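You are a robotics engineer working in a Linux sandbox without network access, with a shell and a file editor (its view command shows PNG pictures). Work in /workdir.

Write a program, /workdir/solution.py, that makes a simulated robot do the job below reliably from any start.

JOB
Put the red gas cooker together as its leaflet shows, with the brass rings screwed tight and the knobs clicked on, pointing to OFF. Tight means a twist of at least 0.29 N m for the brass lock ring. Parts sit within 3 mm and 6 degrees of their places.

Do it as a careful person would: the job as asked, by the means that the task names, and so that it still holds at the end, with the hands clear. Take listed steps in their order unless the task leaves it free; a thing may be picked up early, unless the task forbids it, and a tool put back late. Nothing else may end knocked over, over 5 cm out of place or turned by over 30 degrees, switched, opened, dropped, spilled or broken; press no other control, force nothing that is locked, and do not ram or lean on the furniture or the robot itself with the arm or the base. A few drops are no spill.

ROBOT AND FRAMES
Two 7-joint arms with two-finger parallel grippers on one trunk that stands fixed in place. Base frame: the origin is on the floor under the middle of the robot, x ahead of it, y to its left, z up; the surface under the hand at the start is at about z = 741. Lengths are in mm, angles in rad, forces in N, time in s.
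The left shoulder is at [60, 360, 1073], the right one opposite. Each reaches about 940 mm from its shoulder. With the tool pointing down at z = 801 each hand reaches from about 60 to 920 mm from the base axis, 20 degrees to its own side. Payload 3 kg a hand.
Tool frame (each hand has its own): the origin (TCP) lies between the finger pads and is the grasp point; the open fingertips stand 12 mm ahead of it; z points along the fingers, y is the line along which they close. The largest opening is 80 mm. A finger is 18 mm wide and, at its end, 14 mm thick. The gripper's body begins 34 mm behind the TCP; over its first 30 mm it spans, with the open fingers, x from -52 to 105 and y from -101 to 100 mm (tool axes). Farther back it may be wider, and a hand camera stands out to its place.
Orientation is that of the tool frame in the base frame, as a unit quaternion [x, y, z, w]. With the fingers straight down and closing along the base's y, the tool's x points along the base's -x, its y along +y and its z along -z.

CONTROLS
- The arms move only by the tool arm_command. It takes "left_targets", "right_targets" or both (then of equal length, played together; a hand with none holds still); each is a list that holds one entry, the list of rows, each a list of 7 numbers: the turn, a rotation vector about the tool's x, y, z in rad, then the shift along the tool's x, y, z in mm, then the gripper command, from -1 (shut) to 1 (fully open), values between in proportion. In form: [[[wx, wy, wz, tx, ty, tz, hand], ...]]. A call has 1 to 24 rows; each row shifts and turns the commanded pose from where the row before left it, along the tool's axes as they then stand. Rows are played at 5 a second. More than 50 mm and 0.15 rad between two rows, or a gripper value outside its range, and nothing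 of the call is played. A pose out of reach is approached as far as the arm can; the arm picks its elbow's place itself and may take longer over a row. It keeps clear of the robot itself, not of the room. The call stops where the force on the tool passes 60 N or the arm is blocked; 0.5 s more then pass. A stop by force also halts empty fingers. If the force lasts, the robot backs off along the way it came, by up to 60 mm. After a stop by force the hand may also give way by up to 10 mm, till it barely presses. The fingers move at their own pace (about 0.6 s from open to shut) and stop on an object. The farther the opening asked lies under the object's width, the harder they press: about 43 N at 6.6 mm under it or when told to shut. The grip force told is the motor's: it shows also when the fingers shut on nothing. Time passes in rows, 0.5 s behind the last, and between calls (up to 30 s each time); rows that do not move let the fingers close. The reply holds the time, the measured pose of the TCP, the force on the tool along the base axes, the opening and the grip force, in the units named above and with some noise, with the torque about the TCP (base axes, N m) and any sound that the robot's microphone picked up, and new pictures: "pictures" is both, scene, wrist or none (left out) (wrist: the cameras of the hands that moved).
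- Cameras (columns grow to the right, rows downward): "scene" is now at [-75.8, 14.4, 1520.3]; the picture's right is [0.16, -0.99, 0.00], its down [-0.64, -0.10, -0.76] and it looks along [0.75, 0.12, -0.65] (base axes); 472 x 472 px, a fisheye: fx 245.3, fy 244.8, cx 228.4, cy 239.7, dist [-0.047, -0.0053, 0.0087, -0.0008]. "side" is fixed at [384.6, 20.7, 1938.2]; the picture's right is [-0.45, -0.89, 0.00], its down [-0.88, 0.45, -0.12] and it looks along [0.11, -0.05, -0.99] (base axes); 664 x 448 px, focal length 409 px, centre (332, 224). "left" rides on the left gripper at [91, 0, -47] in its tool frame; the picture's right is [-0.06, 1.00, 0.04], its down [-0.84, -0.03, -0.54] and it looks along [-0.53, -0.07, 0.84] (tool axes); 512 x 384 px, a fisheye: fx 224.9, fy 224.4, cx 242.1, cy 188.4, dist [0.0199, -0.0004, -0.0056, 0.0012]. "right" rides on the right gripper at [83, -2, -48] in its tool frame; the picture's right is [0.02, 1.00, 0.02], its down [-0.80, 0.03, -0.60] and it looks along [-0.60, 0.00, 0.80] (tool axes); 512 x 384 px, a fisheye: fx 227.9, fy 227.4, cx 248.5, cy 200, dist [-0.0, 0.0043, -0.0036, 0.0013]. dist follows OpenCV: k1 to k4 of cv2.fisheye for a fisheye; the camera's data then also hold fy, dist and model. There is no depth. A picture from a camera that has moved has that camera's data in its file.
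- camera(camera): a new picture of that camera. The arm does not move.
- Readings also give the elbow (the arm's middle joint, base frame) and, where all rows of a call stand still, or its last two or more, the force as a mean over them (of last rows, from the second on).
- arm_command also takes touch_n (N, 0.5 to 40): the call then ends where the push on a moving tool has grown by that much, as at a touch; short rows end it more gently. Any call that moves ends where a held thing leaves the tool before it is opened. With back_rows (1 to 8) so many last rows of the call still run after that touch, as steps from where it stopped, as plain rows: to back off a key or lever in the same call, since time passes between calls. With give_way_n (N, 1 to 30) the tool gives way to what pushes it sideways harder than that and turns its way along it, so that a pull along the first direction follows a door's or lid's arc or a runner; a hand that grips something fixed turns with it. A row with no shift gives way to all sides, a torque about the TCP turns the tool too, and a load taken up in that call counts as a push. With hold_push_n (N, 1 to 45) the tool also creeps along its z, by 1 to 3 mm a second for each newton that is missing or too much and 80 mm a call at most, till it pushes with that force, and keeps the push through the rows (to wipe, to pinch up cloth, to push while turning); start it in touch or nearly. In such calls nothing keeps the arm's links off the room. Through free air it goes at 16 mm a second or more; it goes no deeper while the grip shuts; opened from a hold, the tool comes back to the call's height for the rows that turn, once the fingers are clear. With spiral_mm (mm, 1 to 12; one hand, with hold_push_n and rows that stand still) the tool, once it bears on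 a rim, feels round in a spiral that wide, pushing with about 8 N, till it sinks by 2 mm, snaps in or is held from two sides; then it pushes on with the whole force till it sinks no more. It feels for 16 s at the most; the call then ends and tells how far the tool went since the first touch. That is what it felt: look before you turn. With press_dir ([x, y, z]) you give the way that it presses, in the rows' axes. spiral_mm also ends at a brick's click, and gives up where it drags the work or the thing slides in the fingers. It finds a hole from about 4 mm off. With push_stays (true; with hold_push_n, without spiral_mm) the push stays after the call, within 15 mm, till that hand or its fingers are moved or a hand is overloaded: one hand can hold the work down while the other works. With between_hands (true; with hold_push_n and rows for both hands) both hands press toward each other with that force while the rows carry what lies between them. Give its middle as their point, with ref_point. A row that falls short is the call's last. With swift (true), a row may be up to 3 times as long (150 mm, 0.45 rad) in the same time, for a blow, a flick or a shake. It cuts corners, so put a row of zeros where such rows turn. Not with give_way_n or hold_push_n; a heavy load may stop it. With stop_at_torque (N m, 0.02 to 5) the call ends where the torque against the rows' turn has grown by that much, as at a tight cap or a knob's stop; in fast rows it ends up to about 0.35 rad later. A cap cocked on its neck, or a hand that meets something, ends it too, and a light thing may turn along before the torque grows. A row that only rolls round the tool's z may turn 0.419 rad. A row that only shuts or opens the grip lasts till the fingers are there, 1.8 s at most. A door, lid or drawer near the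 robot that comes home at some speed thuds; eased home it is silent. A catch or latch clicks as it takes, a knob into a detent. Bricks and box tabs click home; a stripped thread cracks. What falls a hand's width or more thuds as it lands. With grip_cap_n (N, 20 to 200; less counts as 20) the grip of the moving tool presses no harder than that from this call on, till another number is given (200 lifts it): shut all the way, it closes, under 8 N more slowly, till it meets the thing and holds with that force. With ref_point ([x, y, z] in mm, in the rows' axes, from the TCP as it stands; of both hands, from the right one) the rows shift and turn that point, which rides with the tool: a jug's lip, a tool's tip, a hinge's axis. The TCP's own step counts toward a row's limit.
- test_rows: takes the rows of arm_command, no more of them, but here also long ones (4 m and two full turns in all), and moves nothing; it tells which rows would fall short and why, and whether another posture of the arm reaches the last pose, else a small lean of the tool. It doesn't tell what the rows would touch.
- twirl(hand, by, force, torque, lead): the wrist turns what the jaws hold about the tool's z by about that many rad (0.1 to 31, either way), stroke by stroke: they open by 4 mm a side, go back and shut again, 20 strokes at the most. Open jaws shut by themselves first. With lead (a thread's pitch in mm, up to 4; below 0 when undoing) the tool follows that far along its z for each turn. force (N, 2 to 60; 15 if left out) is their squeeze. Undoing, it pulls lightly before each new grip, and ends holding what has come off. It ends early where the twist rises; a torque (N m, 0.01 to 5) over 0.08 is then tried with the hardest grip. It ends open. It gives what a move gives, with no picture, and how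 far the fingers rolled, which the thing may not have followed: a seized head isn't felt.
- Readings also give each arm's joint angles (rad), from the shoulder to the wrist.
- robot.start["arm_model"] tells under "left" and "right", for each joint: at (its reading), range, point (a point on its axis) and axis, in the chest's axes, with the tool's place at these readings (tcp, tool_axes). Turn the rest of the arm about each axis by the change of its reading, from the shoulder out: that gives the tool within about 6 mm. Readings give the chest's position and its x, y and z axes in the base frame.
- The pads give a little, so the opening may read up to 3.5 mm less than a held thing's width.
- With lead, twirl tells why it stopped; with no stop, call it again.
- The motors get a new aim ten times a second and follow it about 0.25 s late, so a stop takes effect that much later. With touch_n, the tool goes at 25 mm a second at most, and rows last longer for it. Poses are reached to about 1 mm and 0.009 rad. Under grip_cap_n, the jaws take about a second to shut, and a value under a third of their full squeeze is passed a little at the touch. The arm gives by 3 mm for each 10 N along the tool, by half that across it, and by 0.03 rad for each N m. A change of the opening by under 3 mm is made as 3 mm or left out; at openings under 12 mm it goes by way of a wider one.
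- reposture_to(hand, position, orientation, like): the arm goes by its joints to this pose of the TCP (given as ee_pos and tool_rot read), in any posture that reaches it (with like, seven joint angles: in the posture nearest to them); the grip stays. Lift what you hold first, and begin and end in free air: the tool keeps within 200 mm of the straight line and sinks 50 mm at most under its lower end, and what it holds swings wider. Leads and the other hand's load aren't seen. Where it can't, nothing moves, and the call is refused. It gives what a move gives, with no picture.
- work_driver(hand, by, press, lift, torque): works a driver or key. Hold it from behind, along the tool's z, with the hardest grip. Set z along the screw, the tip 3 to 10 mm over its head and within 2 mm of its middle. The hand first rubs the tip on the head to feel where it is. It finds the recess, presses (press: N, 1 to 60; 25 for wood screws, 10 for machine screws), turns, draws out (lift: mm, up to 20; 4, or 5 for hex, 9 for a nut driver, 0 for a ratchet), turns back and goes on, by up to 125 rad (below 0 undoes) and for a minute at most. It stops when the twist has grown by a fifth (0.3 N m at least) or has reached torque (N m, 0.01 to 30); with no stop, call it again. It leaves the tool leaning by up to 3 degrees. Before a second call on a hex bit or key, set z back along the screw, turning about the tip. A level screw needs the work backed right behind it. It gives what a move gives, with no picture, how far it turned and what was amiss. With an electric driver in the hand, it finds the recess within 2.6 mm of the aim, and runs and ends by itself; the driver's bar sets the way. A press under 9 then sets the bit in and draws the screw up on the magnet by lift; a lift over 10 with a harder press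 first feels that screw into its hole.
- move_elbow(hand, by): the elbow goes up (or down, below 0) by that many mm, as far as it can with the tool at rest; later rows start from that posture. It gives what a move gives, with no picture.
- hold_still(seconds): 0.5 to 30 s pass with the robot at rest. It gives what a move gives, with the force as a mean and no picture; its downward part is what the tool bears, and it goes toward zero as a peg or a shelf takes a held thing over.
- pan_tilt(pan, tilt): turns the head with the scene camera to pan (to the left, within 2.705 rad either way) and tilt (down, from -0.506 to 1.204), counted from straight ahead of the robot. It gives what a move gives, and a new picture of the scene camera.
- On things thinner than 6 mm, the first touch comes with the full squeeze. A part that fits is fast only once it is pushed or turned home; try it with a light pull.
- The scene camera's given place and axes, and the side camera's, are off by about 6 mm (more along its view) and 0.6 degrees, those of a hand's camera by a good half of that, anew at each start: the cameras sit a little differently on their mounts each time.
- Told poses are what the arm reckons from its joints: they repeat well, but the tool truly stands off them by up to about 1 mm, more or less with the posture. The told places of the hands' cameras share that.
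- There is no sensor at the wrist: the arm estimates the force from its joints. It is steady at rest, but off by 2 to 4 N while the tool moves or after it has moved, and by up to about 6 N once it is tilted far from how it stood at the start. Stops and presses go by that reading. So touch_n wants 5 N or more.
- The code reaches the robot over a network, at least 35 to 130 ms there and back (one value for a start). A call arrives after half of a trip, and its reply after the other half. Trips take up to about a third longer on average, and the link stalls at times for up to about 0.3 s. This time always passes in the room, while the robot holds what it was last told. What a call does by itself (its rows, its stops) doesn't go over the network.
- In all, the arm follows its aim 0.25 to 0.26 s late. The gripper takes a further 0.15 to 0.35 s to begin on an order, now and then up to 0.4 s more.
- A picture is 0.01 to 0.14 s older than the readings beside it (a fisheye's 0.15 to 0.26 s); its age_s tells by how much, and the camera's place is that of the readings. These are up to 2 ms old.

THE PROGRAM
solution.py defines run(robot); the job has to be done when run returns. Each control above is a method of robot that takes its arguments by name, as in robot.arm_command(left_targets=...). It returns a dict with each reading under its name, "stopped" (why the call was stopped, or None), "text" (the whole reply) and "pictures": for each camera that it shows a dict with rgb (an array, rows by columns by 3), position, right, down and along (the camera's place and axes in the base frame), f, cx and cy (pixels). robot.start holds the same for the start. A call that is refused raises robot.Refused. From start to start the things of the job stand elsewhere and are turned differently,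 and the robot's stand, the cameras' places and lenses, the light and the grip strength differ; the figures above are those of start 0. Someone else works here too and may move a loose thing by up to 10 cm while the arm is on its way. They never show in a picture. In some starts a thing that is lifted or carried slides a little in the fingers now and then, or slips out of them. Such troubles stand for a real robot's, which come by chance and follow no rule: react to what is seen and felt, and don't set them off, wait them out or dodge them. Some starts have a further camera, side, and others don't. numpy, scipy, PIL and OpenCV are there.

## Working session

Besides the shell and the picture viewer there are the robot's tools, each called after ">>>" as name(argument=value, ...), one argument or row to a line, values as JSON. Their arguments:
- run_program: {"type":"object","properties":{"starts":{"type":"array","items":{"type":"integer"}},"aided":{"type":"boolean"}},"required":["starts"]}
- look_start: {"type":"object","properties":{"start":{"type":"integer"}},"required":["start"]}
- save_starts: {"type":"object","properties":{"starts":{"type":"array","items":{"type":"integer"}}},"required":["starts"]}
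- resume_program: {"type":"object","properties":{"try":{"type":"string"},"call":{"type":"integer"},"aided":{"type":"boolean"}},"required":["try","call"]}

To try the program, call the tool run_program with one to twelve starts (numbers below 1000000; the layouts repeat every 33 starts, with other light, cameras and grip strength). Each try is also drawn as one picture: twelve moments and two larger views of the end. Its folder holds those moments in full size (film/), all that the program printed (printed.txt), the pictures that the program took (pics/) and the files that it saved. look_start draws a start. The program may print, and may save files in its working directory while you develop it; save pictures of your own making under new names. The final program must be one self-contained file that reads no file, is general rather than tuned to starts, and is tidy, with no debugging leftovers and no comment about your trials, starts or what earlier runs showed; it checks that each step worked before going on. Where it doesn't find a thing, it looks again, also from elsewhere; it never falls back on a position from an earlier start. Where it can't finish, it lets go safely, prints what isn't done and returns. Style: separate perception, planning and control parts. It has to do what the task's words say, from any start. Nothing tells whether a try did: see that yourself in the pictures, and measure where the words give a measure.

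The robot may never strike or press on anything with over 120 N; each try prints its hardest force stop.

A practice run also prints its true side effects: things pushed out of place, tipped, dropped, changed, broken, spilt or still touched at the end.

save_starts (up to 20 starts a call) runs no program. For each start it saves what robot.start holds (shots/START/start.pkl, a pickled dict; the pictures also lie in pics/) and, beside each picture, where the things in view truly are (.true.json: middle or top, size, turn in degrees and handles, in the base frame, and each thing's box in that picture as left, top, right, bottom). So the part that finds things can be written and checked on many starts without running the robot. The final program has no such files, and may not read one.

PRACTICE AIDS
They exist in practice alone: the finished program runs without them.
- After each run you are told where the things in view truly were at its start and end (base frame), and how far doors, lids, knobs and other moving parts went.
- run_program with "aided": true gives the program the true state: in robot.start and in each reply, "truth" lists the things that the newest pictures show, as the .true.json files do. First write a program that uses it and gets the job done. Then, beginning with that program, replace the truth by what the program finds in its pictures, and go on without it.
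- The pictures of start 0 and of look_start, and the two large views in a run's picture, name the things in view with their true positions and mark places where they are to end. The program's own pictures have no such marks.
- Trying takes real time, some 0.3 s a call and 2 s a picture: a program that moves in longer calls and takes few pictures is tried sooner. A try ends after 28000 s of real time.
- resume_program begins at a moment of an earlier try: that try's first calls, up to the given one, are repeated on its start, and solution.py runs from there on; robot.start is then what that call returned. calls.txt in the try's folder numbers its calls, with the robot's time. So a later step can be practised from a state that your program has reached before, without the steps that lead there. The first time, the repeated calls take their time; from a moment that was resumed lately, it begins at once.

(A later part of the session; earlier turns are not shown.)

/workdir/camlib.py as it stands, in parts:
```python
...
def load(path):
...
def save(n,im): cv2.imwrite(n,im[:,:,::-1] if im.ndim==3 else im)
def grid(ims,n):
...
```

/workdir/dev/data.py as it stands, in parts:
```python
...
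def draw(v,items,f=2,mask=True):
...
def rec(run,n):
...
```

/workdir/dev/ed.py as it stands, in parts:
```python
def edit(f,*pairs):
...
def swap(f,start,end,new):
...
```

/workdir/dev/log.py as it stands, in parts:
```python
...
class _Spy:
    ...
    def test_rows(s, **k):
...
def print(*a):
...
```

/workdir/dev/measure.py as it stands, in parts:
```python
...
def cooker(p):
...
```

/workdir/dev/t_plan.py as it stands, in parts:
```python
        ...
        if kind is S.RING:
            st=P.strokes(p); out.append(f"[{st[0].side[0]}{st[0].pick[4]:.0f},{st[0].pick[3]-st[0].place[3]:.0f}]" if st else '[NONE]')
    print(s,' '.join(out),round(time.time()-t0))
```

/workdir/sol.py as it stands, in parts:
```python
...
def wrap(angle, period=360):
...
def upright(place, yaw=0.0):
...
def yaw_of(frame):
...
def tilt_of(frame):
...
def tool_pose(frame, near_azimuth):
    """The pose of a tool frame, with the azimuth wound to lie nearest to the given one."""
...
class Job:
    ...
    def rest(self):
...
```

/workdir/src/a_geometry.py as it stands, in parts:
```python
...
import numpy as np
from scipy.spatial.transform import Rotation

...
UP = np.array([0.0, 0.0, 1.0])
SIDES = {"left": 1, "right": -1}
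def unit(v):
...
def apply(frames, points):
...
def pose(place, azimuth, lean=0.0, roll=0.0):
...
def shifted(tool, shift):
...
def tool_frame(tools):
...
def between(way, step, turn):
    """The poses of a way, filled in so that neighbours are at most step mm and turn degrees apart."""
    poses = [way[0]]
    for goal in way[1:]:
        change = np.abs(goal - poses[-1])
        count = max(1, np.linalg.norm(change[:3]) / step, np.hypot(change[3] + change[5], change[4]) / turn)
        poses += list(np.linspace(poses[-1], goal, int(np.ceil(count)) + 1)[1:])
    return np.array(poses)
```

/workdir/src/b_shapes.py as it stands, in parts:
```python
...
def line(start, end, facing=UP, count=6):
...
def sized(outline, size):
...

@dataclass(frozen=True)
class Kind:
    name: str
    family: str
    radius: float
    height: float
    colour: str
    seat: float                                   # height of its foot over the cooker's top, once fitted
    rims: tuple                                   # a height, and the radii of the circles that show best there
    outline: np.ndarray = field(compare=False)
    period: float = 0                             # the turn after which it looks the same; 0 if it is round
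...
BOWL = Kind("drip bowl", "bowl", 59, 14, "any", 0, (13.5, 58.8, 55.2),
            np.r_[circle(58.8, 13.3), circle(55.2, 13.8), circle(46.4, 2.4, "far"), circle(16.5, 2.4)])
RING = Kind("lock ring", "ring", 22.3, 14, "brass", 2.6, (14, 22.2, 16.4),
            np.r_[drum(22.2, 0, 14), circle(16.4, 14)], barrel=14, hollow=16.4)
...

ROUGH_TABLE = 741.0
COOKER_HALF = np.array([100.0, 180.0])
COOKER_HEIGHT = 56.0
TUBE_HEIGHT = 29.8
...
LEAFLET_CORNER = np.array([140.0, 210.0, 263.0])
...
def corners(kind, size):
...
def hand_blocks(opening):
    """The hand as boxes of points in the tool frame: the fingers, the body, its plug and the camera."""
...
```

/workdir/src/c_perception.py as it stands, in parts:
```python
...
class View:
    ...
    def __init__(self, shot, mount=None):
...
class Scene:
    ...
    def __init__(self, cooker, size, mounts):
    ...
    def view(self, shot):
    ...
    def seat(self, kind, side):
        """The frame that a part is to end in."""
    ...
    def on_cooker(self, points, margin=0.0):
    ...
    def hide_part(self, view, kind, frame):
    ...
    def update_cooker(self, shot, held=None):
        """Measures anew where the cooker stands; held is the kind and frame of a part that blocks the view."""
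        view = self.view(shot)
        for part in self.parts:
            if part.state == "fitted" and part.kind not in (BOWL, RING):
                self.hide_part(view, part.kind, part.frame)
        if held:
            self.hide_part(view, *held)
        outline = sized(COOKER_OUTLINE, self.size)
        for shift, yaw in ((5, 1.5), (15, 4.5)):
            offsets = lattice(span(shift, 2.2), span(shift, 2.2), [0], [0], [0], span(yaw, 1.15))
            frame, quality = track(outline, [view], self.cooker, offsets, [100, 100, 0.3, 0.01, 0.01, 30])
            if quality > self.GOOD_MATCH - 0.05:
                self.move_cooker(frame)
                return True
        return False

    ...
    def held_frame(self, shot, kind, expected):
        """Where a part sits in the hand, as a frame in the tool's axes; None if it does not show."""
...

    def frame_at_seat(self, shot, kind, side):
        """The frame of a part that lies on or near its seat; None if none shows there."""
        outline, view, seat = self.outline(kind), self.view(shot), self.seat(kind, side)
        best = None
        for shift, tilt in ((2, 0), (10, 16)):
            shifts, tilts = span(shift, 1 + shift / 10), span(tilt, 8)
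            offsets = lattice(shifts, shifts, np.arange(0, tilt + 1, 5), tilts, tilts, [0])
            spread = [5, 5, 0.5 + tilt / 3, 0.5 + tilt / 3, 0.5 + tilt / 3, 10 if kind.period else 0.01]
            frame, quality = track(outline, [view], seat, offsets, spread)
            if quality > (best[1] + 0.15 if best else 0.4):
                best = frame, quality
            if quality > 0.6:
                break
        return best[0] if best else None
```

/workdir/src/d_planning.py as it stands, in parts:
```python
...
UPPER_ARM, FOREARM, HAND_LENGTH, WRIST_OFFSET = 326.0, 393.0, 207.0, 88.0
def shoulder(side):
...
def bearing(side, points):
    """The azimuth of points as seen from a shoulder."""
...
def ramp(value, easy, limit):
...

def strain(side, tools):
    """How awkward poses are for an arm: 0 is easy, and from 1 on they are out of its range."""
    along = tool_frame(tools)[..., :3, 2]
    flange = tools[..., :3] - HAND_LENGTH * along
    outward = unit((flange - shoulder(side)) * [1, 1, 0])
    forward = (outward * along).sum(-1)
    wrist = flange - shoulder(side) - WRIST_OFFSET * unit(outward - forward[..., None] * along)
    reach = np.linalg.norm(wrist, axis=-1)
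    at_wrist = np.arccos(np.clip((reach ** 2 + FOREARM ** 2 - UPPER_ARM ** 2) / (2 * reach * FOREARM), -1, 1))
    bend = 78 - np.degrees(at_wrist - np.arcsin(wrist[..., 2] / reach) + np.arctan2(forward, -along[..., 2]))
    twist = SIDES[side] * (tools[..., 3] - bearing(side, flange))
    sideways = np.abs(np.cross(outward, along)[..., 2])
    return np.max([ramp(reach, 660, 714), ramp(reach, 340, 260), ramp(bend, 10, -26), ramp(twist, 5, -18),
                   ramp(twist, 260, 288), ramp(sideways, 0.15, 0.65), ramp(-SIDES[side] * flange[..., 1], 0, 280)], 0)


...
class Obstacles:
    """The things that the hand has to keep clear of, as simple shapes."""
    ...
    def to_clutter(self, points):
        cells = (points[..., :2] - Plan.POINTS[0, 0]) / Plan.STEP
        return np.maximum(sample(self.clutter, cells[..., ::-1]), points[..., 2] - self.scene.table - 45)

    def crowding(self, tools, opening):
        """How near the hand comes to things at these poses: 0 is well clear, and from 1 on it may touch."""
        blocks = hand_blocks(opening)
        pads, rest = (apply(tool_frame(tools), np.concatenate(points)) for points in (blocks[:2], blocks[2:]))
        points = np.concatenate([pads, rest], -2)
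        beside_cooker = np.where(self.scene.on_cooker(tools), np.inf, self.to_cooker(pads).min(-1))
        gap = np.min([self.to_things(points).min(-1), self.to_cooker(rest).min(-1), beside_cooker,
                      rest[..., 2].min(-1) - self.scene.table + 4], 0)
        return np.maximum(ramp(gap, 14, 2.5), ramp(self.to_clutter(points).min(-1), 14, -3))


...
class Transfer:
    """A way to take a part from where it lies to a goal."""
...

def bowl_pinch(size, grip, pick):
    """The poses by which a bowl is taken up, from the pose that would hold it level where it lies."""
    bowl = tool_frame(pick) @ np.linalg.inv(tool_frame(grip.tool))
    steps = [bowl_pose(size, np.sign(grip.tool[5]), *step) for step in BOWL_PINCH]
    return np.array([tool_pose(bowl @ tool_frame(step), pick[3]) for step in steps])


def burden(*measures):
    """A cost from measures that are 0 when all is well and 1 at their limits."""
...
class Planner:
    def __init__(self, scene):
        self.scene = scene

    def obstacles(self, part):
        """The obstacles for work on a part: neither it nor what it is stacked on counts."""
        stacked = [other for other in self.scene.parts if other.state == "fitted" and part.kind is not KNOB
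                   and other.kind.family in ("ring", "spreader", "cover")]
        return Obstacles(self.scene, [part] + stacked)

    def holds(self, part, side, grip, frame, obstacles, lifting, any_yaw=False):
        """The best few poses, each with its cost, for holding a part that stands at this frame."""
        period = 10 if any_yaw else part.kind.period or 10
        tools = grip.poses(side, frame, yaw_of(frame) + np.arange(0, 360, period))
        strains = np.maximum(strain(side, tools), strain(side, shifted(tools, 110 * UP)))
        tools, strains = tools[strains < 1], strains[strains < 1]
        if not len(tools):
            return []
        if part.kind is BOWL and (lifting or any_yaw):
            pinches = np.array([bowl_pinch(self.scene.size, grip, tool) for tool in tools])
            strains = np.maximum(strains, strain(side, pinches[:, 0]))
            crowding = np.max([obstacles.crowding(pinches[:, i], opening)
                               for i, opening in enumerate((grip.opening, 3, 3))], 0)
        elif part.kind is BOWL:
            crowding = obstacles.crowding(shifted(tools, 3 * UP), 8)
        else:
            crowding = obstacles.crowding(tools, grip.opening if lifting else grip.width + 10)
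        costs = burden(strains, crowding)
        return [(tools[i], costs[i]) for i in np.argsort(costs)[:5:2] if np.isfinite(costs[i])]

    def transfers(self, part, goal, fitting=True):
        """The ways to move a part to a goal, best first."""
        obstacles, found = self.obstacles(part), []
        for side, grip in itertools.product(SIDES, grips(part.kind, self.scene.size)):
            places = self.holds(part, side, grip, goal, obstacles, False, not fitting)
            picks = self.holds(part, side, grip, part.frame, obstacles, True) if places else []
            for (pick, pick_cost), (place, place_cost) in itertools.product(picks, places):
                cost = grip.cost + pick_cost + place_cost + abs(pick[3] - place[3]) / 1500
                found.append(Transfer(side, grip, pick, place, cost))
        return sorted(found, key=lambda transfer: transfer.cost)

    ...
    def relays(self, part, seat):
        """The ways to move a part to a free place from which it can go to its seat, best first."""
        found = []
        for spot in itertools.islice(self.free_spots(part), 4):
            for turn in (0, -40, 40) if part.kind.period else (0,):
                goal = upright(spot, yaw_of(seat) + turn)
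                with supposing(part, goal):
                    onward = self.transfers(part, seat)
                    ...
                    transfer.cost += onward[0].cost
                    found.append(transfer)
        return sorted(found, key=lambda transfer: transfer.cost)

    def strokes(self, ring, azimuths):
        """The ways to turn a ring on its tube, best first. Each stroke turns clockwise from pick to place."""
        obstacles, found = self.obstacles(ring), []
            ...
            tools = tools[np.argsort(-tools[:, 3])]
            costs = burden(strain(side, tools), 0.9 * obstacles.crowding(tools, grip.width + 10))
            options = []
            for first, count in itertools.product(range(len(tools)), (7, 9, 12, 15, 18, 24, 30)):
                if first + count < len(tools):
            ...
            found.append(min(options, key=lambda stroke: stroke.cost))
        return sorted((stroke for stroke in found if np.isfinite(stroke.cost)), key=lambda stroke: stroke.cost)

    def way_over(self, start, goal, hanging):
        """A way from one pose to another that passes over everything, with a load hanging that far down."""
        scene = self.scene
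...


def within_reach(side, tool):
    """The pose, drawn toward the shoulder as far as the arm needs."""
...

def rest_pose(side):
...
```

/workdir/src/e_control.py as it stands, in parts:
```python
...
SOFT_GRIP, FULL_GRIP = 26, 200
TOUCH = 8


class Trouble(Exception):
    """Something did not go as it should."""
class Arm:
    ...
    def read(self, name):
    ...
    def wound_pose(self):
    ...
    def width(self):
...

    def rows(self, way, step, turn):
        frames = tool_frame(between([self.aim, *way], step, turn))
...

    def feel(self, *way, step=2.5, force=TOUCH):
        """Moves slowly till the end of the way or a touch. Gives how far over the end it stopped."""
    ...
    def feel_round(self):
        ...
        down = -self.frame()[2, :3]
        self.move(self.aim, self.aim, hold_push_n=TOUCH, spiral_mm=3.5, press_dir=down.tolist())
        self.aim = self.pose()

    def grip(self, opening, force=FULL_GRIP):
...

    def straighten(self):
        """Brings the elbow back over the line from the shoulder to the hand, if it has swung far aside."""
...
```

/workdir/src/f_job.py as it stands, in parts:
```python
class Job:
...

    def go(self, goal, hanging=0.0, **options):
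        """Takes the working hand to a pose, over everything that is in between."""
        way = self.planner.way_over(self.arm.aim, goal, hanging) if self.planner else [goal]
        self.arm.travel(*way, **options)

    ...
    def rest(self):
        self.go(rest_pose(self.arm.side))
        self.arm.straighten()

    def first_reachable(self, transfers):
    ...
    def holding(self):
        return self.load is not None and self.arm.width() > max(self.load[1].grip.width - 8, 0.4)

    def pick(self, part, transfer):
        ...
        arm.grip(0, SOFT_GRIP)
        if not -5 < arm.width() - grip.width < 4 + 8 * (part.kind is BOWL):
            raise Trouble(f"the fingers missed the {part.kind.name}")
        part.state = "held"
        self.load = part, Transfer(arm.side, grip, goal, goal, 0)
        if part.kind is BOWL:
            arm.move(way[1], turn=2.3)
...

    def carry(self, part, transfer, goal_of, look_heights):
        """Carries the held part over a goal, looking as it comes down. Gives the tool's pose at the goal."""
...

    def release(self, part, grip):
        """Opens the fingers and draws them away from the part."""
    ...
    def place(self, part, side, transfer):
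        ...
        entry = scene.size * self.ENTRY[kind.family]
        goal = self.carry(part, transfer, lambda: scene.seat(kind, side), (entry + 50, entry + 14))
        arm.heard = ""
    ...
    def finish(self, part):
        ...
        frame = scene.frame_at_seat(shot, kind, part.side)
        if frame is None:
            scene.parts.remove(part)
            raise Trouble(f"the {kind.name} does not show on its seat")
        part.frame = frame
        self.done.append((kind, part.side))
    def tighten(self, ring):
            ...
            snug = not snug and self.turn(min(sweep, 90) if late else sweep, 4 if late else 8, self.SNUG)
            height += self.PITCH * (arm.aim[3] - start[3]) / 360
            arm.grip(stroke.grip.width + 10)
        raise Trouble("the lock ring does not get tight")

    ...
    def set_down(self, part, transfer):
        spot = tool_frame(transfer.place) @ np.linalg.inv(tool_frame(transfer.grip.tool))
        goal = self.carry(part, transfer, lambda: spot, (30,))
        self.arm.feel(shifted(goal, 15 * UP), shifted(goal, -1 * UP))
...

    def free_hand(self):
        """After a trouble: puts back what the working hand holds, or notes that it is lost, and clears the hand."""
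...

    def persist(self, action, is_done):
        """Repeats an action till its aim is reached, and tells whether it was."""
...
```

```bash
cd /workdir && for r in 024_start47 024_start53 024_start50 023_start36 023_start37 023_start40; do echo == $r; grep -E "^(PICK|TROUBLE)|COOKER False|   shot" runs/$r/log.txt | grep -B3 "COOKER False" | grep -v "^--" | tr '\n' ' ' | sed 's/\[0.0 0.0 0.0 0.0 0.0 0.0\]//g; s/\[[-0. ]*\]//g' | cut -c1-700; echo; done; grep -h "COOKER True" runs/024*/log.txt | sed 's/.*True \[\([^]]*\)\].*/\1/' | awk '{print int($NF*20)/20}' | sort -n | uniq -c | tr '\n' ' '
```

```text
== 024_start47
PICK knob left [543.0 199.6 774.6 175.7 0.0 0.0] [671.9 -45.1 836.0 1.2 0.0 0.0] 0.54 t 878.8    shot 113    shot 114   COOKER False [0.4, 0.4]  PICK knob left [543.4 199.5 774.5 173.7 0.0 0.0] [671.2 -45.8 835.9 1.2 0.0 0.0] 0.54 t 948.0    shot 124    shot 125   COOKER False [0.4, 0.4]  PICK knob left [544.2 199.2 774.3 174.0 0.0 0.0] [671.5 -46.1 835.9 1.2 0.0 0.0] 0.54 t 1015.4    shot 135    shot 136   COOKER False [0.41, 0.41]  PICK knob left [544.8 199.1 774.1 174.4 0.0 0.0] [671.2 -45.4 835.8 1.1 0.0 0.0] 0.54 t 1083.2    shot 146    shot 147   COOKER False [0.39, 0.39]  PICK knob left [544.0 199.0 773.9 174.3 0.0 0.0] [671.4 -45.5 835.8 1.2 0.0 0.0] 0.54 t 1155.8    shot 157    shot

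== 024_start53
   shot 33    shot 34    shot 35   COOKER False [0.43, 0.43]     shot 87    shot 88    shot 89   COOKER False [0.44, 0.44]  

== 024_start50
PICK large flame spreader right [379.6 -89.6 762.9 -120.0 22.0 0.0] [789.7 -54.6 841.0 3.6 22.0 0.0] 0.17 t 673.1    shot 68    shot 69   COOKER False [0.41, 0.37]     shot 88    shot 89    shot 90   COOKER False [0.4, 0.4]  PICK large flame spreader right [542.7 -77.3 762.7 -140.0 22.0 0.0] [789.5 -54.4 841.3 3.7 22.0 0.0] 0.19 t 865.0    shot 100    shot 101   COOKER False [0.43, 0.44]  PICK large flame spreader right [542.3 -78.4 762.6 -150.0 22.0 0.0] [790.4 -53.9 841.4 3.5 22.0 0.0] 0.19 t 928.3    shot 111    shot 112   COOKER False [0.44, 0.45]  PICK large flame spreader right [542.3 -79.5 762.5 -150.0 22.0 0.0] [789.9 -54.1 841.4 3.7 22.0 0.0] 0.19 t 994.7    shot 122    shot 123   C

== 023_start36
   shot 60    shot 61    shot 62   COOKER False [0.44, 0.44]  PICK pot stand left [801.7 405.1 794.5 31.2 12.0 0.0] [754.0 163.7 848.8 53.0 12.0 0.0] 0.09 t 809.1    shot 63    shot 64   COOKER False [0.4, 0.4]  PICK pot stand left [800.9 405.1 794.9 31.1 12.0 0.0] [754.0 163.7 848.8 53.0 12.0 0.0] 0.09 t 843.2    shot 66    shot 67   COOKER False [0.38, 0.38]  PICK pot stand left [801.0 405.9 795.2 30.8 12.0 0.0] [754.0 163.7 848.8 53.0 12.0 0.0] 0.09 t 871.8    shot 69    shot 70   COOKER False [0.37, 0.37]  PICK pot stand left [801.0 406.8 795.5 30.6 12.0 0.0] [754.0 163.7 848.8 53.0 12.0 0.0] 0.09 t 900.6    shot 72    shot 73   COOKER False [0.38, 0.38]  PICK pot stand left [802.0 407.6

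== 023_start37
   shot 67    shot 68    shot 69   COOKER False [0.44, 0.44]     shot 71    shot 72    shot 73   COOKER False [0.44, 0.44]     shot 75    shot 76    shot 77   COOKER False [0.45, 0.45]     shot 79    shot 80    shot 81   COOKER False [0.44, 0.44]     shot 83    shot 84    shot 85   COOKER False [0.43, 0.41]     shot 87    shot 88    shot 89   COOKER False [0.44, 0.41]  

== 023_start40
   shot 59    shot 60    shot 61   COOKER False [0.48, 0.48]  PICK pot stand right [568.4 -18.3 803.2 -101.4 12.0 0.0] [809.8 -256.4 859.1 -51.4 12.0 0.0] 0.11 t 940.1    shot 72    shot 73   COOKER False [0.45, 0.45]  PICK pot stand right [568.0 -18.5 803.5 -101.1 12.0 0.0] [809.8 -256.4 859.1 -51.4 12.0 0.0] 0.11 t 972.6    shot 75    shot 76   COOKER False [0.45, 0.45]  

      8 0.45       5 0.5      18 0.55      30 0.6      32 0.65      37 0.7      73 0.75      79 0.8      25 0.85      32 0.9       3 0.95 
```

```bash
cd /workdir/dev && cat > /tmp/c.py <<'E'
import sys; sys.path.insert(0,'/workdir/dev')
from data import *
ims=[]
for run,n in (('024_start47',114),('024_start50',69),('024_start53',35),('023_start37',69)):
    sh,sc,T=rec(run,n); v=sc.view(sh)
    for p in sc.parts:
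        if p.state=='fitted' and p.kind not in (S.BOWL,S.RING): sc.hide_part(v,p.kind,p.frame)
    ims.append(draw(v,[(S.sized(S.COOKER_OUTLINE,sc.size),sc.cooker)],2)[:640,100:900])
save('/tmp/c.png',grid(ims,2))
E
python /tmp/c.py
```

```text
(no output)
```

View /tmp/c.png

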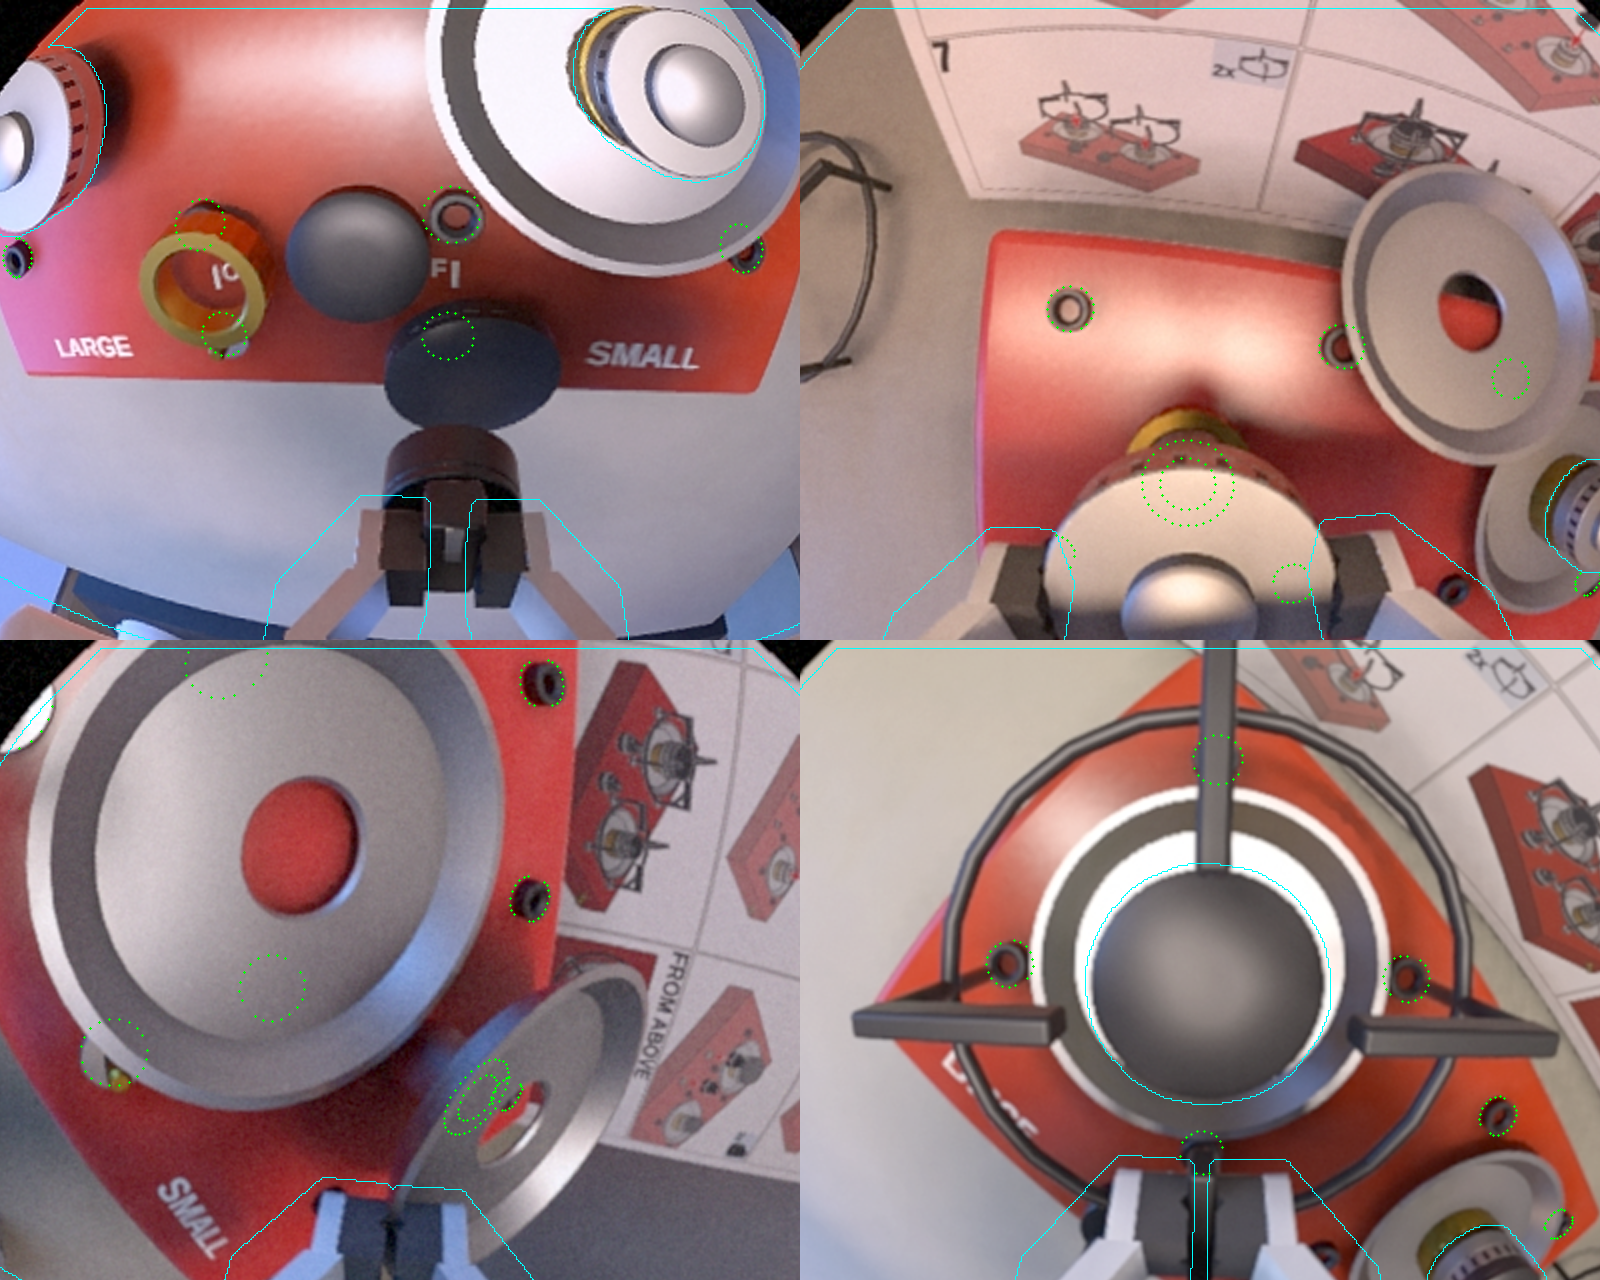

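```bash
cd /workdir && cp -r src src_024 && cat > /tmp/e1.py <<'E'
import sys; sys.path.insert(0,'/workdir/dev')
from ed import *
edit('a_geometry.py',("int(np.ceil(count)) + 1)[1:])","int(np.ceil(count - 1e-6)) + 1)[1:])"),
 ("from scipy.spatial.transform import Rotation","from scipy.ndimage import maximum_filter1d\nfrom scipy.spatial.transform import Rotation"))
swap('d_planning.py','def strain(side, tools):','@dataclass\nclass Grip','''def posture(side, tools):
    """The wrist's distance from the shoulder at these poses, and its bend, sideways tilt and twist."""
    along = tool_frame(tools)[..., :3, 2]
    flange = tools[..., :3] - HAND_LENGTH * along
    outward = unit((flange - shoulder(side)) * [1, 1, 0])
    forward = (outward * along).sum(-1)
    wrist = flange - shoulder(side) - WRIST_OFFSET * unit(outward - forward[..., None] * along)
    reach = np.linalg.norm(wrist, axis=-1)
    at_wrist = np.arccos(np.clip((reach ** 2 + FOREARM ** 2 - UPPER_ARM ** 2) / (2 * reach * FOREARM), -1, 1))
    bend = 78 - np.degrees(at_wrist - np.arcsin(wrist[..., 2] / reach) + np.arctan2(forward, -along[..., 2]))
    sideways = np.degrees(np.arcsin(np.cross(outward, along)[..., 2]))
    return reach, bend, sideways, SIDES[side] * (tools[..., 3] - bearing(side, flange))


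def strain(side, tools):
    """How awkward poses are for an arm: 0 is easy, and from 1 on they are out of its range."""
    reach, bend, sideways, twist = posture(side, tools)
    across = -SIDES[side] * apply(tool_frame(tools), [-HAND_LENGTH * UP])[..., 0, 1]
    return np.max([ramp(reach, 660, 714), ramp(reach, 340, 260), ramp(bend, 10, -26), ramp(twist, 5, -18),
                   ramp(twist, 260, 288), ramp(np.abs(sideways), 8, 40), ramp(across, 0, 280)], 0)


def flip_risk(side, start, goal):
    """How near the wrist comes to flipping over between two poses: 0 is safe, and from 1 on it does."""
    _, bend, sideways, _ = posture(side, shifted(np.linspace(start, goal, 12), 60 * UP))
    crossing = sideways[:-1] * sideways[1:] < 0
    return np.max(crossing * ramp(bend[1:], 5, -15))


''')
edit('d_planning.py',('''                found.append(Transfer(side, grip, pick, place, cost))
        return sorted(found, key=lambda transfer: transfer.cost)''','''                found.append(Transfer(side, grip, pick, place, cost + burden(flip_risk(side, pick, place))))
        return best_first(found)'''),
('''                    found.append(transfer)
        return sorted(found, key=lambda transfer: transfer.cost)''','''                    found.append(transfer)
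        return best_first(found)'''),
('''        return sorted((stroke for stroke in found if np.isfinite(stroke.cost)), key=lambda stroke: stroke.cost)''','''        return best_first(found)'''),
('''def bowl_pinch(size''','''def best_first(transfers):
    return sorted((transfer for transfer in transfers if np.isfinite(transfer.cost)), key=lambda transfer: transfer.cost)


def bowl_pinch(size'''),
('''    def crowding(self, tools, opening):''','''    def heights(self, points, margin):
        """The height of the tallest thing within a margin of each point."""
        scene = self.scene
        frame, size = scene.leaflet
        x, y, _ = np.moveaxis(apply(np.linalg.inv(frame), points), -1, 0)
        depth, half, height = size * LEAFLET_CORNER
        tops = [np.clip((x + margin) / depth, 0, 1) * height * (np.abs(y) < half + margin),
                np.where(self.to_clutter(points * [1, 1, 0]) < margin, CLUTTER_HEIGHT, 18),
                scene.on_cooker(points, margin) * scene.size * COOKER_HEIGHT]
        tops = scene.table + np.max(tops, 0)
        burners = [(scene.seat(BOWL, side)[:3, 3], 0, 16, scene.size * TUBE_HEIGHT) for side in SIDES]
        for foot, _, outer, height in self.tubes + burners:
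            near = np.hypot(points[..., 0] - foot[0], points[..., 1] - foot[1]) < outer + margin
            tops = np.maximum(tops, near * (foot[2] + height))
        return tops

    def crowding(self, tools, opening):'''),
("points[..., 2] - self.scene.table - 45)","points[..., 2] - self.scene.table - CLUTTER_HEIGHT)"),
)
edit('b_shapes.py',("ROUGH_TABLE = 741.0\n","ROUGH_TABLE = 741.0\nCLUTTER_HEIGHT = 45.0\n"))
swap('d_planning.py','    def way_over(self','def within_reach','''    def way_over(self, start, goal, load=None):
        """A way from one pose to another that passes over everything. A load is carried no higher than it need be."""
        scene = self.scene
        way = [start, goal]
        for i, end in ((1, start), (-1, goal)):
            behind = (end[:2] - scene.cooker[:2, 3]) @ scene.cooker[:2, 0] - 20
            if behind > 10 and np.linalg.norm(goal[:2] - start[:2]) > 100:
                way.insert(i, shifted(end, -behind * scene.cooker[:3, 0]))
        way = between(way, 25 if load else 35, 8)
        body, margin = np.concatenate(hand_blocks(80)), 32
        if load:
            body = np.concatenate(hand_blocks(load.grip.width) + [apply(load.frame, corners(load.part.kind, scene.size))])
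            margin = 10 + 0.2 * load.part.kind.radius
            way[1:-1, 2] = min(start[2], goal[2])
        points = apply(tool_frame(way), body)
        tops = Obstacles(scene, [load.part] if load else []).heights(points, margin)
        heights = maximum_filter1d(way[:, 2] + (tops + margin - points[..., 2]).max(1), 3).clip(way[:, 2])
        way[:, 2] = np.minimum(np.maximum.accumulate(heights), np.maximum.accumulate(heights[::-1])[::-1])
        return [*way, goal]


''')
edit('d_planning.py',('''def best_first(transfers):''','''@dataclass
class Load:
    """A part in a hand."""
    part: Part
    grip: Grip
    frame: np.ndarray                             # of the part, in the tool's axes
    pick: np.ndarray                              # the tool's pose where the part was taken


def best_first(transfers):'''))
swap('e_control.py','    def rows(self','    def feel(self','''    def targets(self, poses):
        """The rows that lead from the first of the poses through the others."""
        frames = tool_frame(poses)
        steps = np.linalg.inv(frames[:-1]) @ frames[1:]
        turns = Rotation.from_matrix(steps[:, :3, :3]).as_rotvec()
        return {self.side + "_targets": [np.c_[turns, steps[:, :3, 3], np.full(len(steps), self.opening / 40 - 1)].tolist()]}

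    def reaches(self, *way):
        turning = np.abs(np.diff([self.aim, *way], axis=0))[:, 3:].sum()
        poses = between([self.aim, *way], 1000, max(20, turning / (23 - len(way))))
        try:
            return "every row is in reach" in self.robot.test_rows(**self.targets(poses))["text"]
        except self.robot.Refused:
            return False

    def move(self, *way, step=40, turn=8, **options):
        """Moves along the way. Gives the reason if the robot stopped early."""
        poses = between([self.aim, *way], step, turn)
        for stretch in (poses[first:first + 25] for first in range(0, len(poses) - 1, 24)):
            try:
                self.reply = self.robot.arm_command(**self.targets(stretch), **options)
            except self.robot.Refused as refusal:
                raise Trouble(f"a move was refused: {refusal}") from refusal
            self.heard += " ".join(line for line in self.reply["text"].splitlines() if line.startswith("heard"))
            self.aim, stopped = stretch[-1], self.reply["stopped"]
            if stopped or self.fell_short():
                self.aim = self.wound_pose()
                if not stopped:
                    raise Trouble(f"the {self.side} arm fell short of a pose")
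                if "left the tool" in stopped:
                    raise Trouble(f"a part slipped out of the {self.side} hand")
                return stopped
        return None

    def fell_short(self):
        """Whether the tool is farther from its aim than the arm's giving explains."""
        miss = np.abs(self.pose() - self.aim)
        return np.linalg.norm(miss[:3]) > 10 + 0.4 * self.force() or miss[3:].max() > 8

    def travel(self, *way, **options):
        """Moves through free air and comes to rest. The next move makes up for what this one missed by."""
        for _ in range(2):
            stopped = self.move(*way, way[-1], **options)
            if stopped:
                raise Trouble(f"the {self.side} arm was stopped: {stopped}")
            if self.force() > BUMP:
                raise Trouble(f"the {self.side} hand bears on something")
            self.aim, way = self.pose(), way[-1:]
            if np.abs(self.aim - way[0]).max() < 4:
                return
        raise Trouble(f"the {self.side} arm fell short of a pose")

''')
edit('e_control.py',("TOUCH = 8\n","TOUCH, BUMP = 8, 20\n"),
('''    def targets(self''','''    def force(self):
        return float(np.linalg.norm(self.read("ft_force")))

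    def targets(self'''))
E
python /tmp/e1.py; grep -h -o "|[^|]*short[^|]*" runs/*/log.txt | head -3; grep -h "fell short\|falls short\|short of" runs/0*/printed.txt | cut -c1-300 | sort | uniq -c | sort -rn | head -5; grep -h -E "^ +[0-9.]+ [lr] to" runs/02[34]*/log.txt | python -c "
import sys,re,numpy as np
R=[]
for l in sys.stdin:
    a=[np.array(x.split(),float) for x in re.findall(r'\[([^]]*)\]',l)[:3]]
    if 'stopped' in l: continue
    e=np.linalg.norm(a[1][:3]);F=np.linalg.norm(a[2])
    if e<40: R.append((e-.4*F,e,F,abs(a[1][3:]).max(),l[:170]))
R.sort(reverse=True)
for r in R[:8]: print(np.round(r[:4],1),r[4].strip())
print(len(R)); print(sorted(r[3] for r in R)[-8:])
"
```

```text
      9 TROUBLE the right arm fell short of a pose
      1 TROUBLE the left arm fell short of a pose
      1 <run_path>.Trouble: the left arm fell short of a pose
      1     raise Trouble(f"the {self.side} arm fell short of a pose")
[37.7 38.3  1.5  0.2] 990.5 r to [761.8 -380.4 1280.6 -179.7 0.1 -0.2] e [-1.4 0.7 -38.3 -0.0 -0.2 0.1] F [0.7 -0.8 -1.0] Tz -0.13 w 79.8/80  q[-0.1 0.7 0.2 0.5 -0.1 1.9 -0.0]
[37.7 38.3  1.5  0.2] 991.3 r to [761.8 -380.4 1280.6 -179.7 0.1 -0.2] e [-1.4 0.8 -38.3 -0.0 -0.2 0.1] F [0.6 -0.8 -1.1] Tz -0.12 w 79.8/80 {'grip_cap_n': 200}
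[37.  37.9  2.4  0.6] 117.0 r to [680.6 -183.9 1020.7 -107.2 -1.9 37.1] e [-1.5 -0.8 -37.9 0.0 -0.6 0.3] F [-0.3 0.4 -2.3] Tz -0.12 w 12.0/12
[36.8 37.5  1.9  0.2] 979.8 r to [761.8 -380.4 1280.6 -179.7 0.1 -0.2] e [-1.5 1.0 -37.5 -0.0 -0.2 0.1] F [0.0 0.2 -1.9] Tz -0.12 w 79.8/80
[36.5 37.3  1.8  0.7] 121.5 r to [665.4 -201.2 1033.4 -110.2 -2.7 36.4] e [-1.9 -1.2 -37.2 -0.1 -0.7 0.7] F [0.3 -0.3 -1.8] Tz -0.06 w 12.0/12
[36.  36.7  1.6  0.5] 112.6 r to [702.8 -160.2 1004.9 -102.3 -1.2 38.1] e [-2.1 -0.6 -36.6 0.1 -0.2 0.5] F [0.0 0.6 -1.5] Tz -0.24 w 12.0/12
[25.3 25.6  0.8  4.1] 552.1 r to [769.5 -237.5 877.7 -35.3 0.5 1.0] e [-2.7 5.8 -24.8 0.5 -1.3 -4.1] F [0.0 -0.3 -0.7] Tz -0.03 w 55.4/55
[24.8 25.3  1.4  4. ] 554.5 r to [768.8 -238.1 866.1 -35.0 0.0 0.0] e [-3.3 5.9 -24.4 0.6 -1.3 -4.0] F [-0.9 -0.5 0.9] Tz 0.11 w 60.2/61  q[-0.4 1.0 0.8 1.4 -0.8 1.1 -2.0]
6895
[np.float64(1.7), np.float64(2.4), np.float64(2.5), np.float64(2.7), np.float64(3.2), np.float64(3.2), np.float64(4.0), np.float64(4.1)]
```

```bash
cd /workdir; grep -h -E "^ +[0-9.]+ [lr] to" $(ls runs/02[134]*/log.txt | grep -v -E "024_start(45|50|53)") | python -c "
import sys,re,numpy as np
R=[]
for l in sys.stdin:
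    a=[np.array(x.split(),float) for x in re.findall(r'\[([^]]*)\]',l)[:3]]
    if 'stopped' in l: continue
    e=np.linalg.norm(a[1][:3]);F=np.linalg.norm(a[2])
    R.append((e-.4*F,e,F,abs(a[1][3:]).max(),l[:190]))
R.sort(reverse=True)
for r in R[:12]: print(r[4].strip())
print(len(R)); print(np.round([r[0] for r in R if 'hold_push' not in r[4]][:40],1))
"; grep -B12 -A8 -m1 -i "snap" runs/023_start36/log.txt | cut -c1-200 | tail -16
```

```text
234.7 r to [768.2 -134.0 845.0 -6.4 21.2 0.0] e [-2.0 -1.0 -17.7 -0.5 0.2 -0.0] F [-1.1 4.9 6.9] Tz 0.0 w 41.0/0 {'hold_push_n': 8, 'spiral_mm': 3.5, 'press_dir': [-0.3623464239469572, 0.
658.9 l to [826.6 166.0 904.2 -6.1 23.2 0.1] e [-1.4 -0.5 -10.3 0.2 -0.7 -0.2] F [2.0 -1.2 1.5] Tz 0.02 w 54.0/0
732.2 l to [702.4 63.3 797.3 187.1 0.3 0.4] e [2.8 -1.0 22.9 0.0 -0.6 0.1] F [-5.4 4.8 37.1] Tz -0.02 w 10.5/0   heard: snap
912.1 l to [797.7 -19.7 883.0 -25.5 10.6 0.2] e [-3.3 -1.8 -6.5 -0.1 -0.3 -0.4] F [-0.1 -1.0 -0.8] Tz 0.13 w 56.1/56
731.2 l to [702.4 63.3 801.3 187.1 0.3 0.4] e [3.0 -1.2 19.6 0.0 -0.6 0.3] F [-5.8 4.4 32.1] Tz 0.1 w 10.5/0
485.4 r to [771.2 -95.9 866.3 12.5 21.4 -0.0] e [-2.5 -1.6 -6.1 -0.8 -0.5 0.1] F [-1.4 1.1 0.5] Tz 0.09 w 54.4/54
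767.3 l to [693.0 137.7 802.0 187.6 -0.6 -0.0] e [3.3 -1.1 20.6 -0.3 -0.1 0.2] F [-8.3 5.9 36.8] Tz 0.1 w 10.5/0   heard: snap
766.3 l to [693.0 137.7 806.0 187.6 -0.6 -0.0] e [2.7 -0.7 17.5 -0.2 -0.4 0.2] F [-8.1 4.0 30.4] Tz 0.09 w 10.5/0
730.3 l to [702.4 63.3 805.3 187.1 0.3 0.4] e [1.3 -0.5 15.8 0.0 -0.3 0.0] F [-5.9 4.5 26.6] Tz 0.03 w 10.5/0
1095.4 l to [692.4 27.5 823.6 184.5 -0.1 -0.2] e [0.7 -0.2 14.8 0.0 -0.2 0.4] F [-7.2 2.0 23.9] Tz 0.22 w 11.7/0   heard: snap
943.9 r to [776.1 -138.7 865.6 -10.0 22.2 0.6] e [-4.0 0.9 -5.6 0.7 0.5 -0.7] F [1.7 -1.1 5.2] Tz 0.04 w 44.0/0 {'hold_push_n': 8, 'spiral_mm': 3.5, 'press_dir': [-0.3773214605128123, 0.0
309.1 l to [795.3 28.8 806.1 -30.0 29.7 -0.3] e [0.2 -2.5 7.1 -0.2 0.4 0.1] F [0.3 2.2 7.0] Tz -0.32 w 41.0/0 {'stop_at_torque': 0.36}
8169
[9.3 8.  7.  6.7 6.  5.6 5.  4.8 4.8 4.6 4.5 4.4 4.4 4.3 4.2 4.2 4.2 4.1
 4.1 4.  4.  4.  4.  4.  4.  4.  4.  4.  3.9 3.9 3.9 3.9 3.9 3.9 3.9 3.9
 3.8 3.8 3.8 3.8]
   724.1 l to [702.3 63.5 835.3 187.3 0.2 0.0] e [0.2 0.0 -0.0 -0.2 0.2 -0.1] F [1.2 0.7 -1.1] Tz 0.01 w 10.5/0   
   726.3 l to [702.3 63.5 818.7 187.3 0.2 0.0] e [0.1 -0.2 2.6 -0.2 0.0 0.4] F [0.9 0.8 -1.1] Tz -0.01 w 10.5/0 {'touch_n': 8}  stopped in row 7 (left hand): the force on the tool changed by as much a
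   727.3 l to [702.4 63.3 817.3 187.1 0.3 0.4] e [0.3 -0.2 3.9 0.0 -0.2 0.0] F [1.7 0.8 5.5] Tz 0.0 w 10.5/0   
   728.3 l to [702.4 63.3 813.3 187.1 0.3 0.4] e [0.5 -0.4 7.7 0.0 -0.2 0.0] F [-1.5 2.5 12.4] Tz 0.01 w 10.5/0   
   729.3 l to [702.4 63.3 809.3 187.1 0.3 0.4] e [1.2 -0.5 11.9 0.0 -0.2 0.0] F [-4.9 3.7 19.7] Tz 0.02 w 10.5/0   
   730.3 l to [702.4 63.3 805.3 187.1 0.3 0.4] e [1.3 -0.5 15.8 0.0 -0.3 0.0] F [-5.9 4.5 26.6] Tz 0.03 w 10.5/0   
   731.2 l to [702.4 63.3 801.3 187.1 0.3 0.4] e [3.0 -1.2 19.6 0.0 -0.6 0.3] F [-5.8 4.4 32.1] Tz 0.1 w 10.5/0   
   732.2 l to [702.4 63.3 797.3 187.1 0.3 0.4] e [2.8 -1.0 22.9 0.0 -0.6 0.1] F [-5.4 4.8 37.1] Tz -0.02 w 10.5/0   heard: snap
   733.0 l to [705.2 62.3 818.2 187.1 -0.3 0.6] e [0.1 -0.1 2.0 -0.0 0.3 -0.3] F [2.5 0.8 2.4] Tz -0.02 w 10.5/0  q[0.3 0.8 0.1 1.5 -0.1 0.8 0.6] 
   734.2 l to [705.2 62.3 818.2 187.1 -0.3 0.6] e [-0.6 0.0 0.2 0.0 -0.2 -0.1] F [0.8 0.3 -1.1] Tz 0.02 w 21.5/21 {'grip_cap_n': 200}  
   735.8 l to [705.2 62.3 843.2 187.1 -0.3 0.6] e [-0.7 -0.3 -0.4 0.0 -0.2 -0.1] F [0.5 0.5 -3.1] Tz 0.01 w 21.5/21   
   737.5 l to [704.5 62.0 872.8 187.1 -0.5 0.5] e [0.4 -0.1 0.3 0.0 0.0 0.0] F [1.7 1.7 -1.7] Tz -0.04 w 80.0/80   
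   shot 54
  COOKER True [0.75] [1.8 -1.1 0.1 -0.0 0.0 0.3]
  SEAT knob right [0.83] [-0.2 -0.4 -0.3 -0.1 -0.1 -0.9] TRUE d[0.3 -0.3 -0.1] yaw 7.0 tilt 0
PICK knob left [481.1 243.7 763.2 45.7 0.0 0.0] [694.6 138.3 820.4 187.5 0.0 0.0] 0.53 t 737.5
```

```bash
cd /workdir && cat > /tmp/e2.py <<'E'
import sys; sys.path.insert(0,'/workdir/dev')
from ed import *
edit('e_control.py',("> 10 + 0.4 * self.force()","> 12 + 0.6 * self.force()"),
("            if stopped or self.fell_short():\n","            if \"hold_push_n\" in options:\n                self.aim = self.pose()\n            if stopped or self.fell_short():\n"),
("press_dir=down.tolist())\n        self.aim = self.pose()\n","press_dir=down.tolist())\n"))
swap('e_control.py','    def straighten(self)',None,'''    def wrist_flipped(self):
        return abs(self.read("joint angles")[4]) > 2

    def elbow_aside(self):
        joints = self.read("joint angles")
        return abs(joints[2]) > 0.7 or abs(joints[4]) > 0.5

    def reposture(self, tool):
        """Goes by the joints to a pose, with the elbow over the line from the shoulder to the hand."""
        swing = SIDES[self.side] * np.radians(bearing(self.side, tool))
        like = [swing, -0.5, 0, 2.6, 0, 1.1, swing + np.radians(SIDES[self.side] * tool[3] - 180)]
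        turn = Rotation.from_matrix(tool_frame(tool)[:3, :3]).as_quat()
        with suppress(self.robot.Refused):
            self.reply = self.robot.reposture_to(hand=self.side, position=tool[:3].tolist(),
                                                 orientation=turn.tolist(), like=[*map(float, like)])
        self.aim = self.wound_pose()


''')
edit('d_planning.py',('''    def __init__(self, scene):
        self.scene = scene

    def obstacles''','''    def __init__(self, scene):
        self.scene = scene
        self.setbacks = {side: [] for side in SIDES}

    def doubt(self, side, tools):
        """A cost for poses that are like those at which something has gone wrong."""
        return sum(0.4 * (np.abs(tools - other).max(-1) < 25) for other in self.setbacks[side])

    def obstacles'''),
("        costs = burden(strains, crowding)\n","        costs = burden(strains, crowding) + self.doubt(side, tools)\n"),
("grip.width + 10))\n            options","grip.width + 10))\n            costs += self.doubt(side, tools)\n            options"))
edit('c_perception.py',('''            if part.state == "fitted" and part.kind not in (BOWL, RING):''','''            if part.state == "loose" or part.state == "fitted" and part.kind not in (BOWL, RING):'''))
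edit('f_job.py',
('''    def go(self, goal, hanging=0.0, **options):''','''    def go(self, goal):'''),
('''        way = self.planner.way_over(self.arm.aim, goal, hanging) if self.planner else [goal]
        self.arm.travel(*way, **options)''','''        self.arm.travel(*self.planner.way_over(self.arm.aim, goal, self.load) if self.planner else [goal])'''),
('''        self.arm.straighten()
''','''        if self.arm.elbow_aside():
            self.arm.reposture(rest_pose(self.arm.side))
'''),
("self.load[1].grip.width","self.load.grip.width"),
("        if not -5 < arm.width() - grip.width < 4 + 8 * (part.kind is BOWL):","        if not max(grip.width - 5, 0.4) < arm.width() < grip.width + 4 + 8 * (part.kind is BOWL):"),
("        self.load = part, Transfer(arm.side, grip, goal, goal, 0)\n","        self.load = Load(part, grip, np.linalg.inv(tool_frame(grip.tool)), way[0])\n"),
('''        goal = self.carry(part, transfer, lambda: scene.seat(kind, side), (entry + 50, entry + 14))''','''        goal = self.carry(transfer, lambda: scene.seat(kind, side), entry + 18)'''),
('''        goal = self.carry(part, transfer, lambda: spot, (30,))''','''        goal = self.carry(transfer, lambda: spot, 30)'''),
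('''            height += self.PITCH * (arm.aim[3] - start[3]) / 360
''','''            height += self.PITCH * (arm.aim[3] - start[3]) / 360
            ring.frame = scene.seat(RING, ring.side) @ upright([0, 0, max(height, 0)])
'''),
('''        if frame is None:
            scene.parts.remove(part)
            raise Trouble(f"the {kind.name} does not show on its seat")
''','''        if frame is None or not scene.sits_well(kind, part.side, frame):
            scene.parts.remove(part)
            raise Trouble(f"the {kind.name} does not show on its seat")
'''))
edit('c_perception.py',('''    def frame_at_seat(self''','''    def sits_well(self, kind, side, frame):
        miss = np.linalg.inv(self.seat(kind, side)) @ frame
        turn = abs(wrap(yaw_of(miss), kind.period)) if kind.period else 0
        return np.linalg.norm(miss[:3, 3]) < 4.5 and max(tilt_of(miss), turn) < 6

    def frame_at_seat(self'''))
swap('f_job.py','    def carry(self','    def release(','''    def carry(self, transfer, goal_of, height):
        """Carries the held part to a height over a goal and lines it up by sight. Gives the tool's pose at the goal."""
        scene, arm, load, kind = self.scene, self.arm, self.load, self.load.part.kind
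        turn = np.linalg.inv(goal_of()) @ tool_frame(transfer.place) @ load.frame
        goal = transfer.place
        self.go(shifted(goal, height * UP))
        for _ in range(3):
            shot = arm.shot()
            held = scene.held_frame(shot, kind, load.frame) if self.holding() else None
            if held is None:
                raise Trouble(f"the {kind.name} does not show in the hand")
            if scene.on_cooker(goal) and not scene.update_cooker(shot, (kind, shot.tool @ held)):
                self.unsure = True
                raise Trouble("the cooker is not where it was")
            last, goal = goal, tool_pose(goal_of() @ turn @ np.linalg.inv(held), goal[3])
            if np.abs(goal - last).max() < 1.5:
                break
            arm.travel(shifted(goal, (height + 5) * UP), shifted(goal, height * UP), step=10)
        return goal

''')
swap('f_job.py','    def free_hand(self','    def persist(','''    def put_back(self):
        """Lowers the held part till it touches: where it was taken, if the hand can get there."""
        arm = self.arm
        with suppress(Trouble):
            arm.travel(shifted(arm.aim, 30 * UP), step=6)
            self.go(shifted(self.load.pick, 45 * UP))
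        with suppress(Trouble):
            if self.holding():
                arm.feel(shifted(arm.aim, (self.scene.table - arm.aim[2]) * UP), step=4)

    def free_hand(self):
        """After a trouble: lets go of what the working hand holds, and lifts the hand clear."""
        arm = self.arm
        if self.planner:
            self.planner.setbacks[arm.side].append(arm.pose())
        with suppress(Trouble):
            arm.move(arm.pose())
        if self.holding():
            self.put_back()
        if self.load:
            self.scene.parts.remove(self.load.part)
            self.load = None
        with suppress(Trouble):
            arm.grip(arm.width() + 12 * (arm.opening == 0))
            arm.move(shifted(arm.aim, np.clip(ROUGH_TABLE + 220 - arm.aim[2], 0, 50) * UP), step=8)
        if arm.wrist_flipped():
            arm.reposture(rest_pose(arm.side))

''')
edit('/workdir/dev/t_plan.py',("P.strokes(p)","P.strokes(p,{'left':90,'right':-90})"))
E
python /tmp/e2.py && sh dev/plan_all.sh
```

```text
0 kn:l12/53>-10/1.4 9
3 [l30,75] 7
4 [l22,60] 9
5 st:l-25/128>129/1.6 7
7 [r30,60] stRELAY:l32/26>169/0.6 st:r-25/-167>-141/1.6 9
10 [r30,60] 6
12 bo:r0/-46>-26/1.5 [l30,75] 8
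13 bo:l0/143>73/1.3 [l22,75] 9
15 [r30,75] 7
18 [l38,45] [r30,75] kn:r0/-180>-6/1.4 5
19 [l30,60] 5
20 kn:l0/109>179/1.3 8
21 [l22,75] kn:l22/-18>89/3.3 6
22 [r30,60] 7
24 bo:r0/-36>-75/1.2 [r38,60] [r22,75] 5
25 [r30,60] st:r-25/-146>-141/1.2 6
26 co:l22/28>-1/1.2 knRELAY:r22/6>-11/1.5 16
27 sp:r30/-26>4/1.6 8
28 bo:l0/141>251/1.5 [l30,75] 8
29 [l38,60] [r22,75] 6
32 bo:r0/-34>-26/1.5 [r22,75] 6
```

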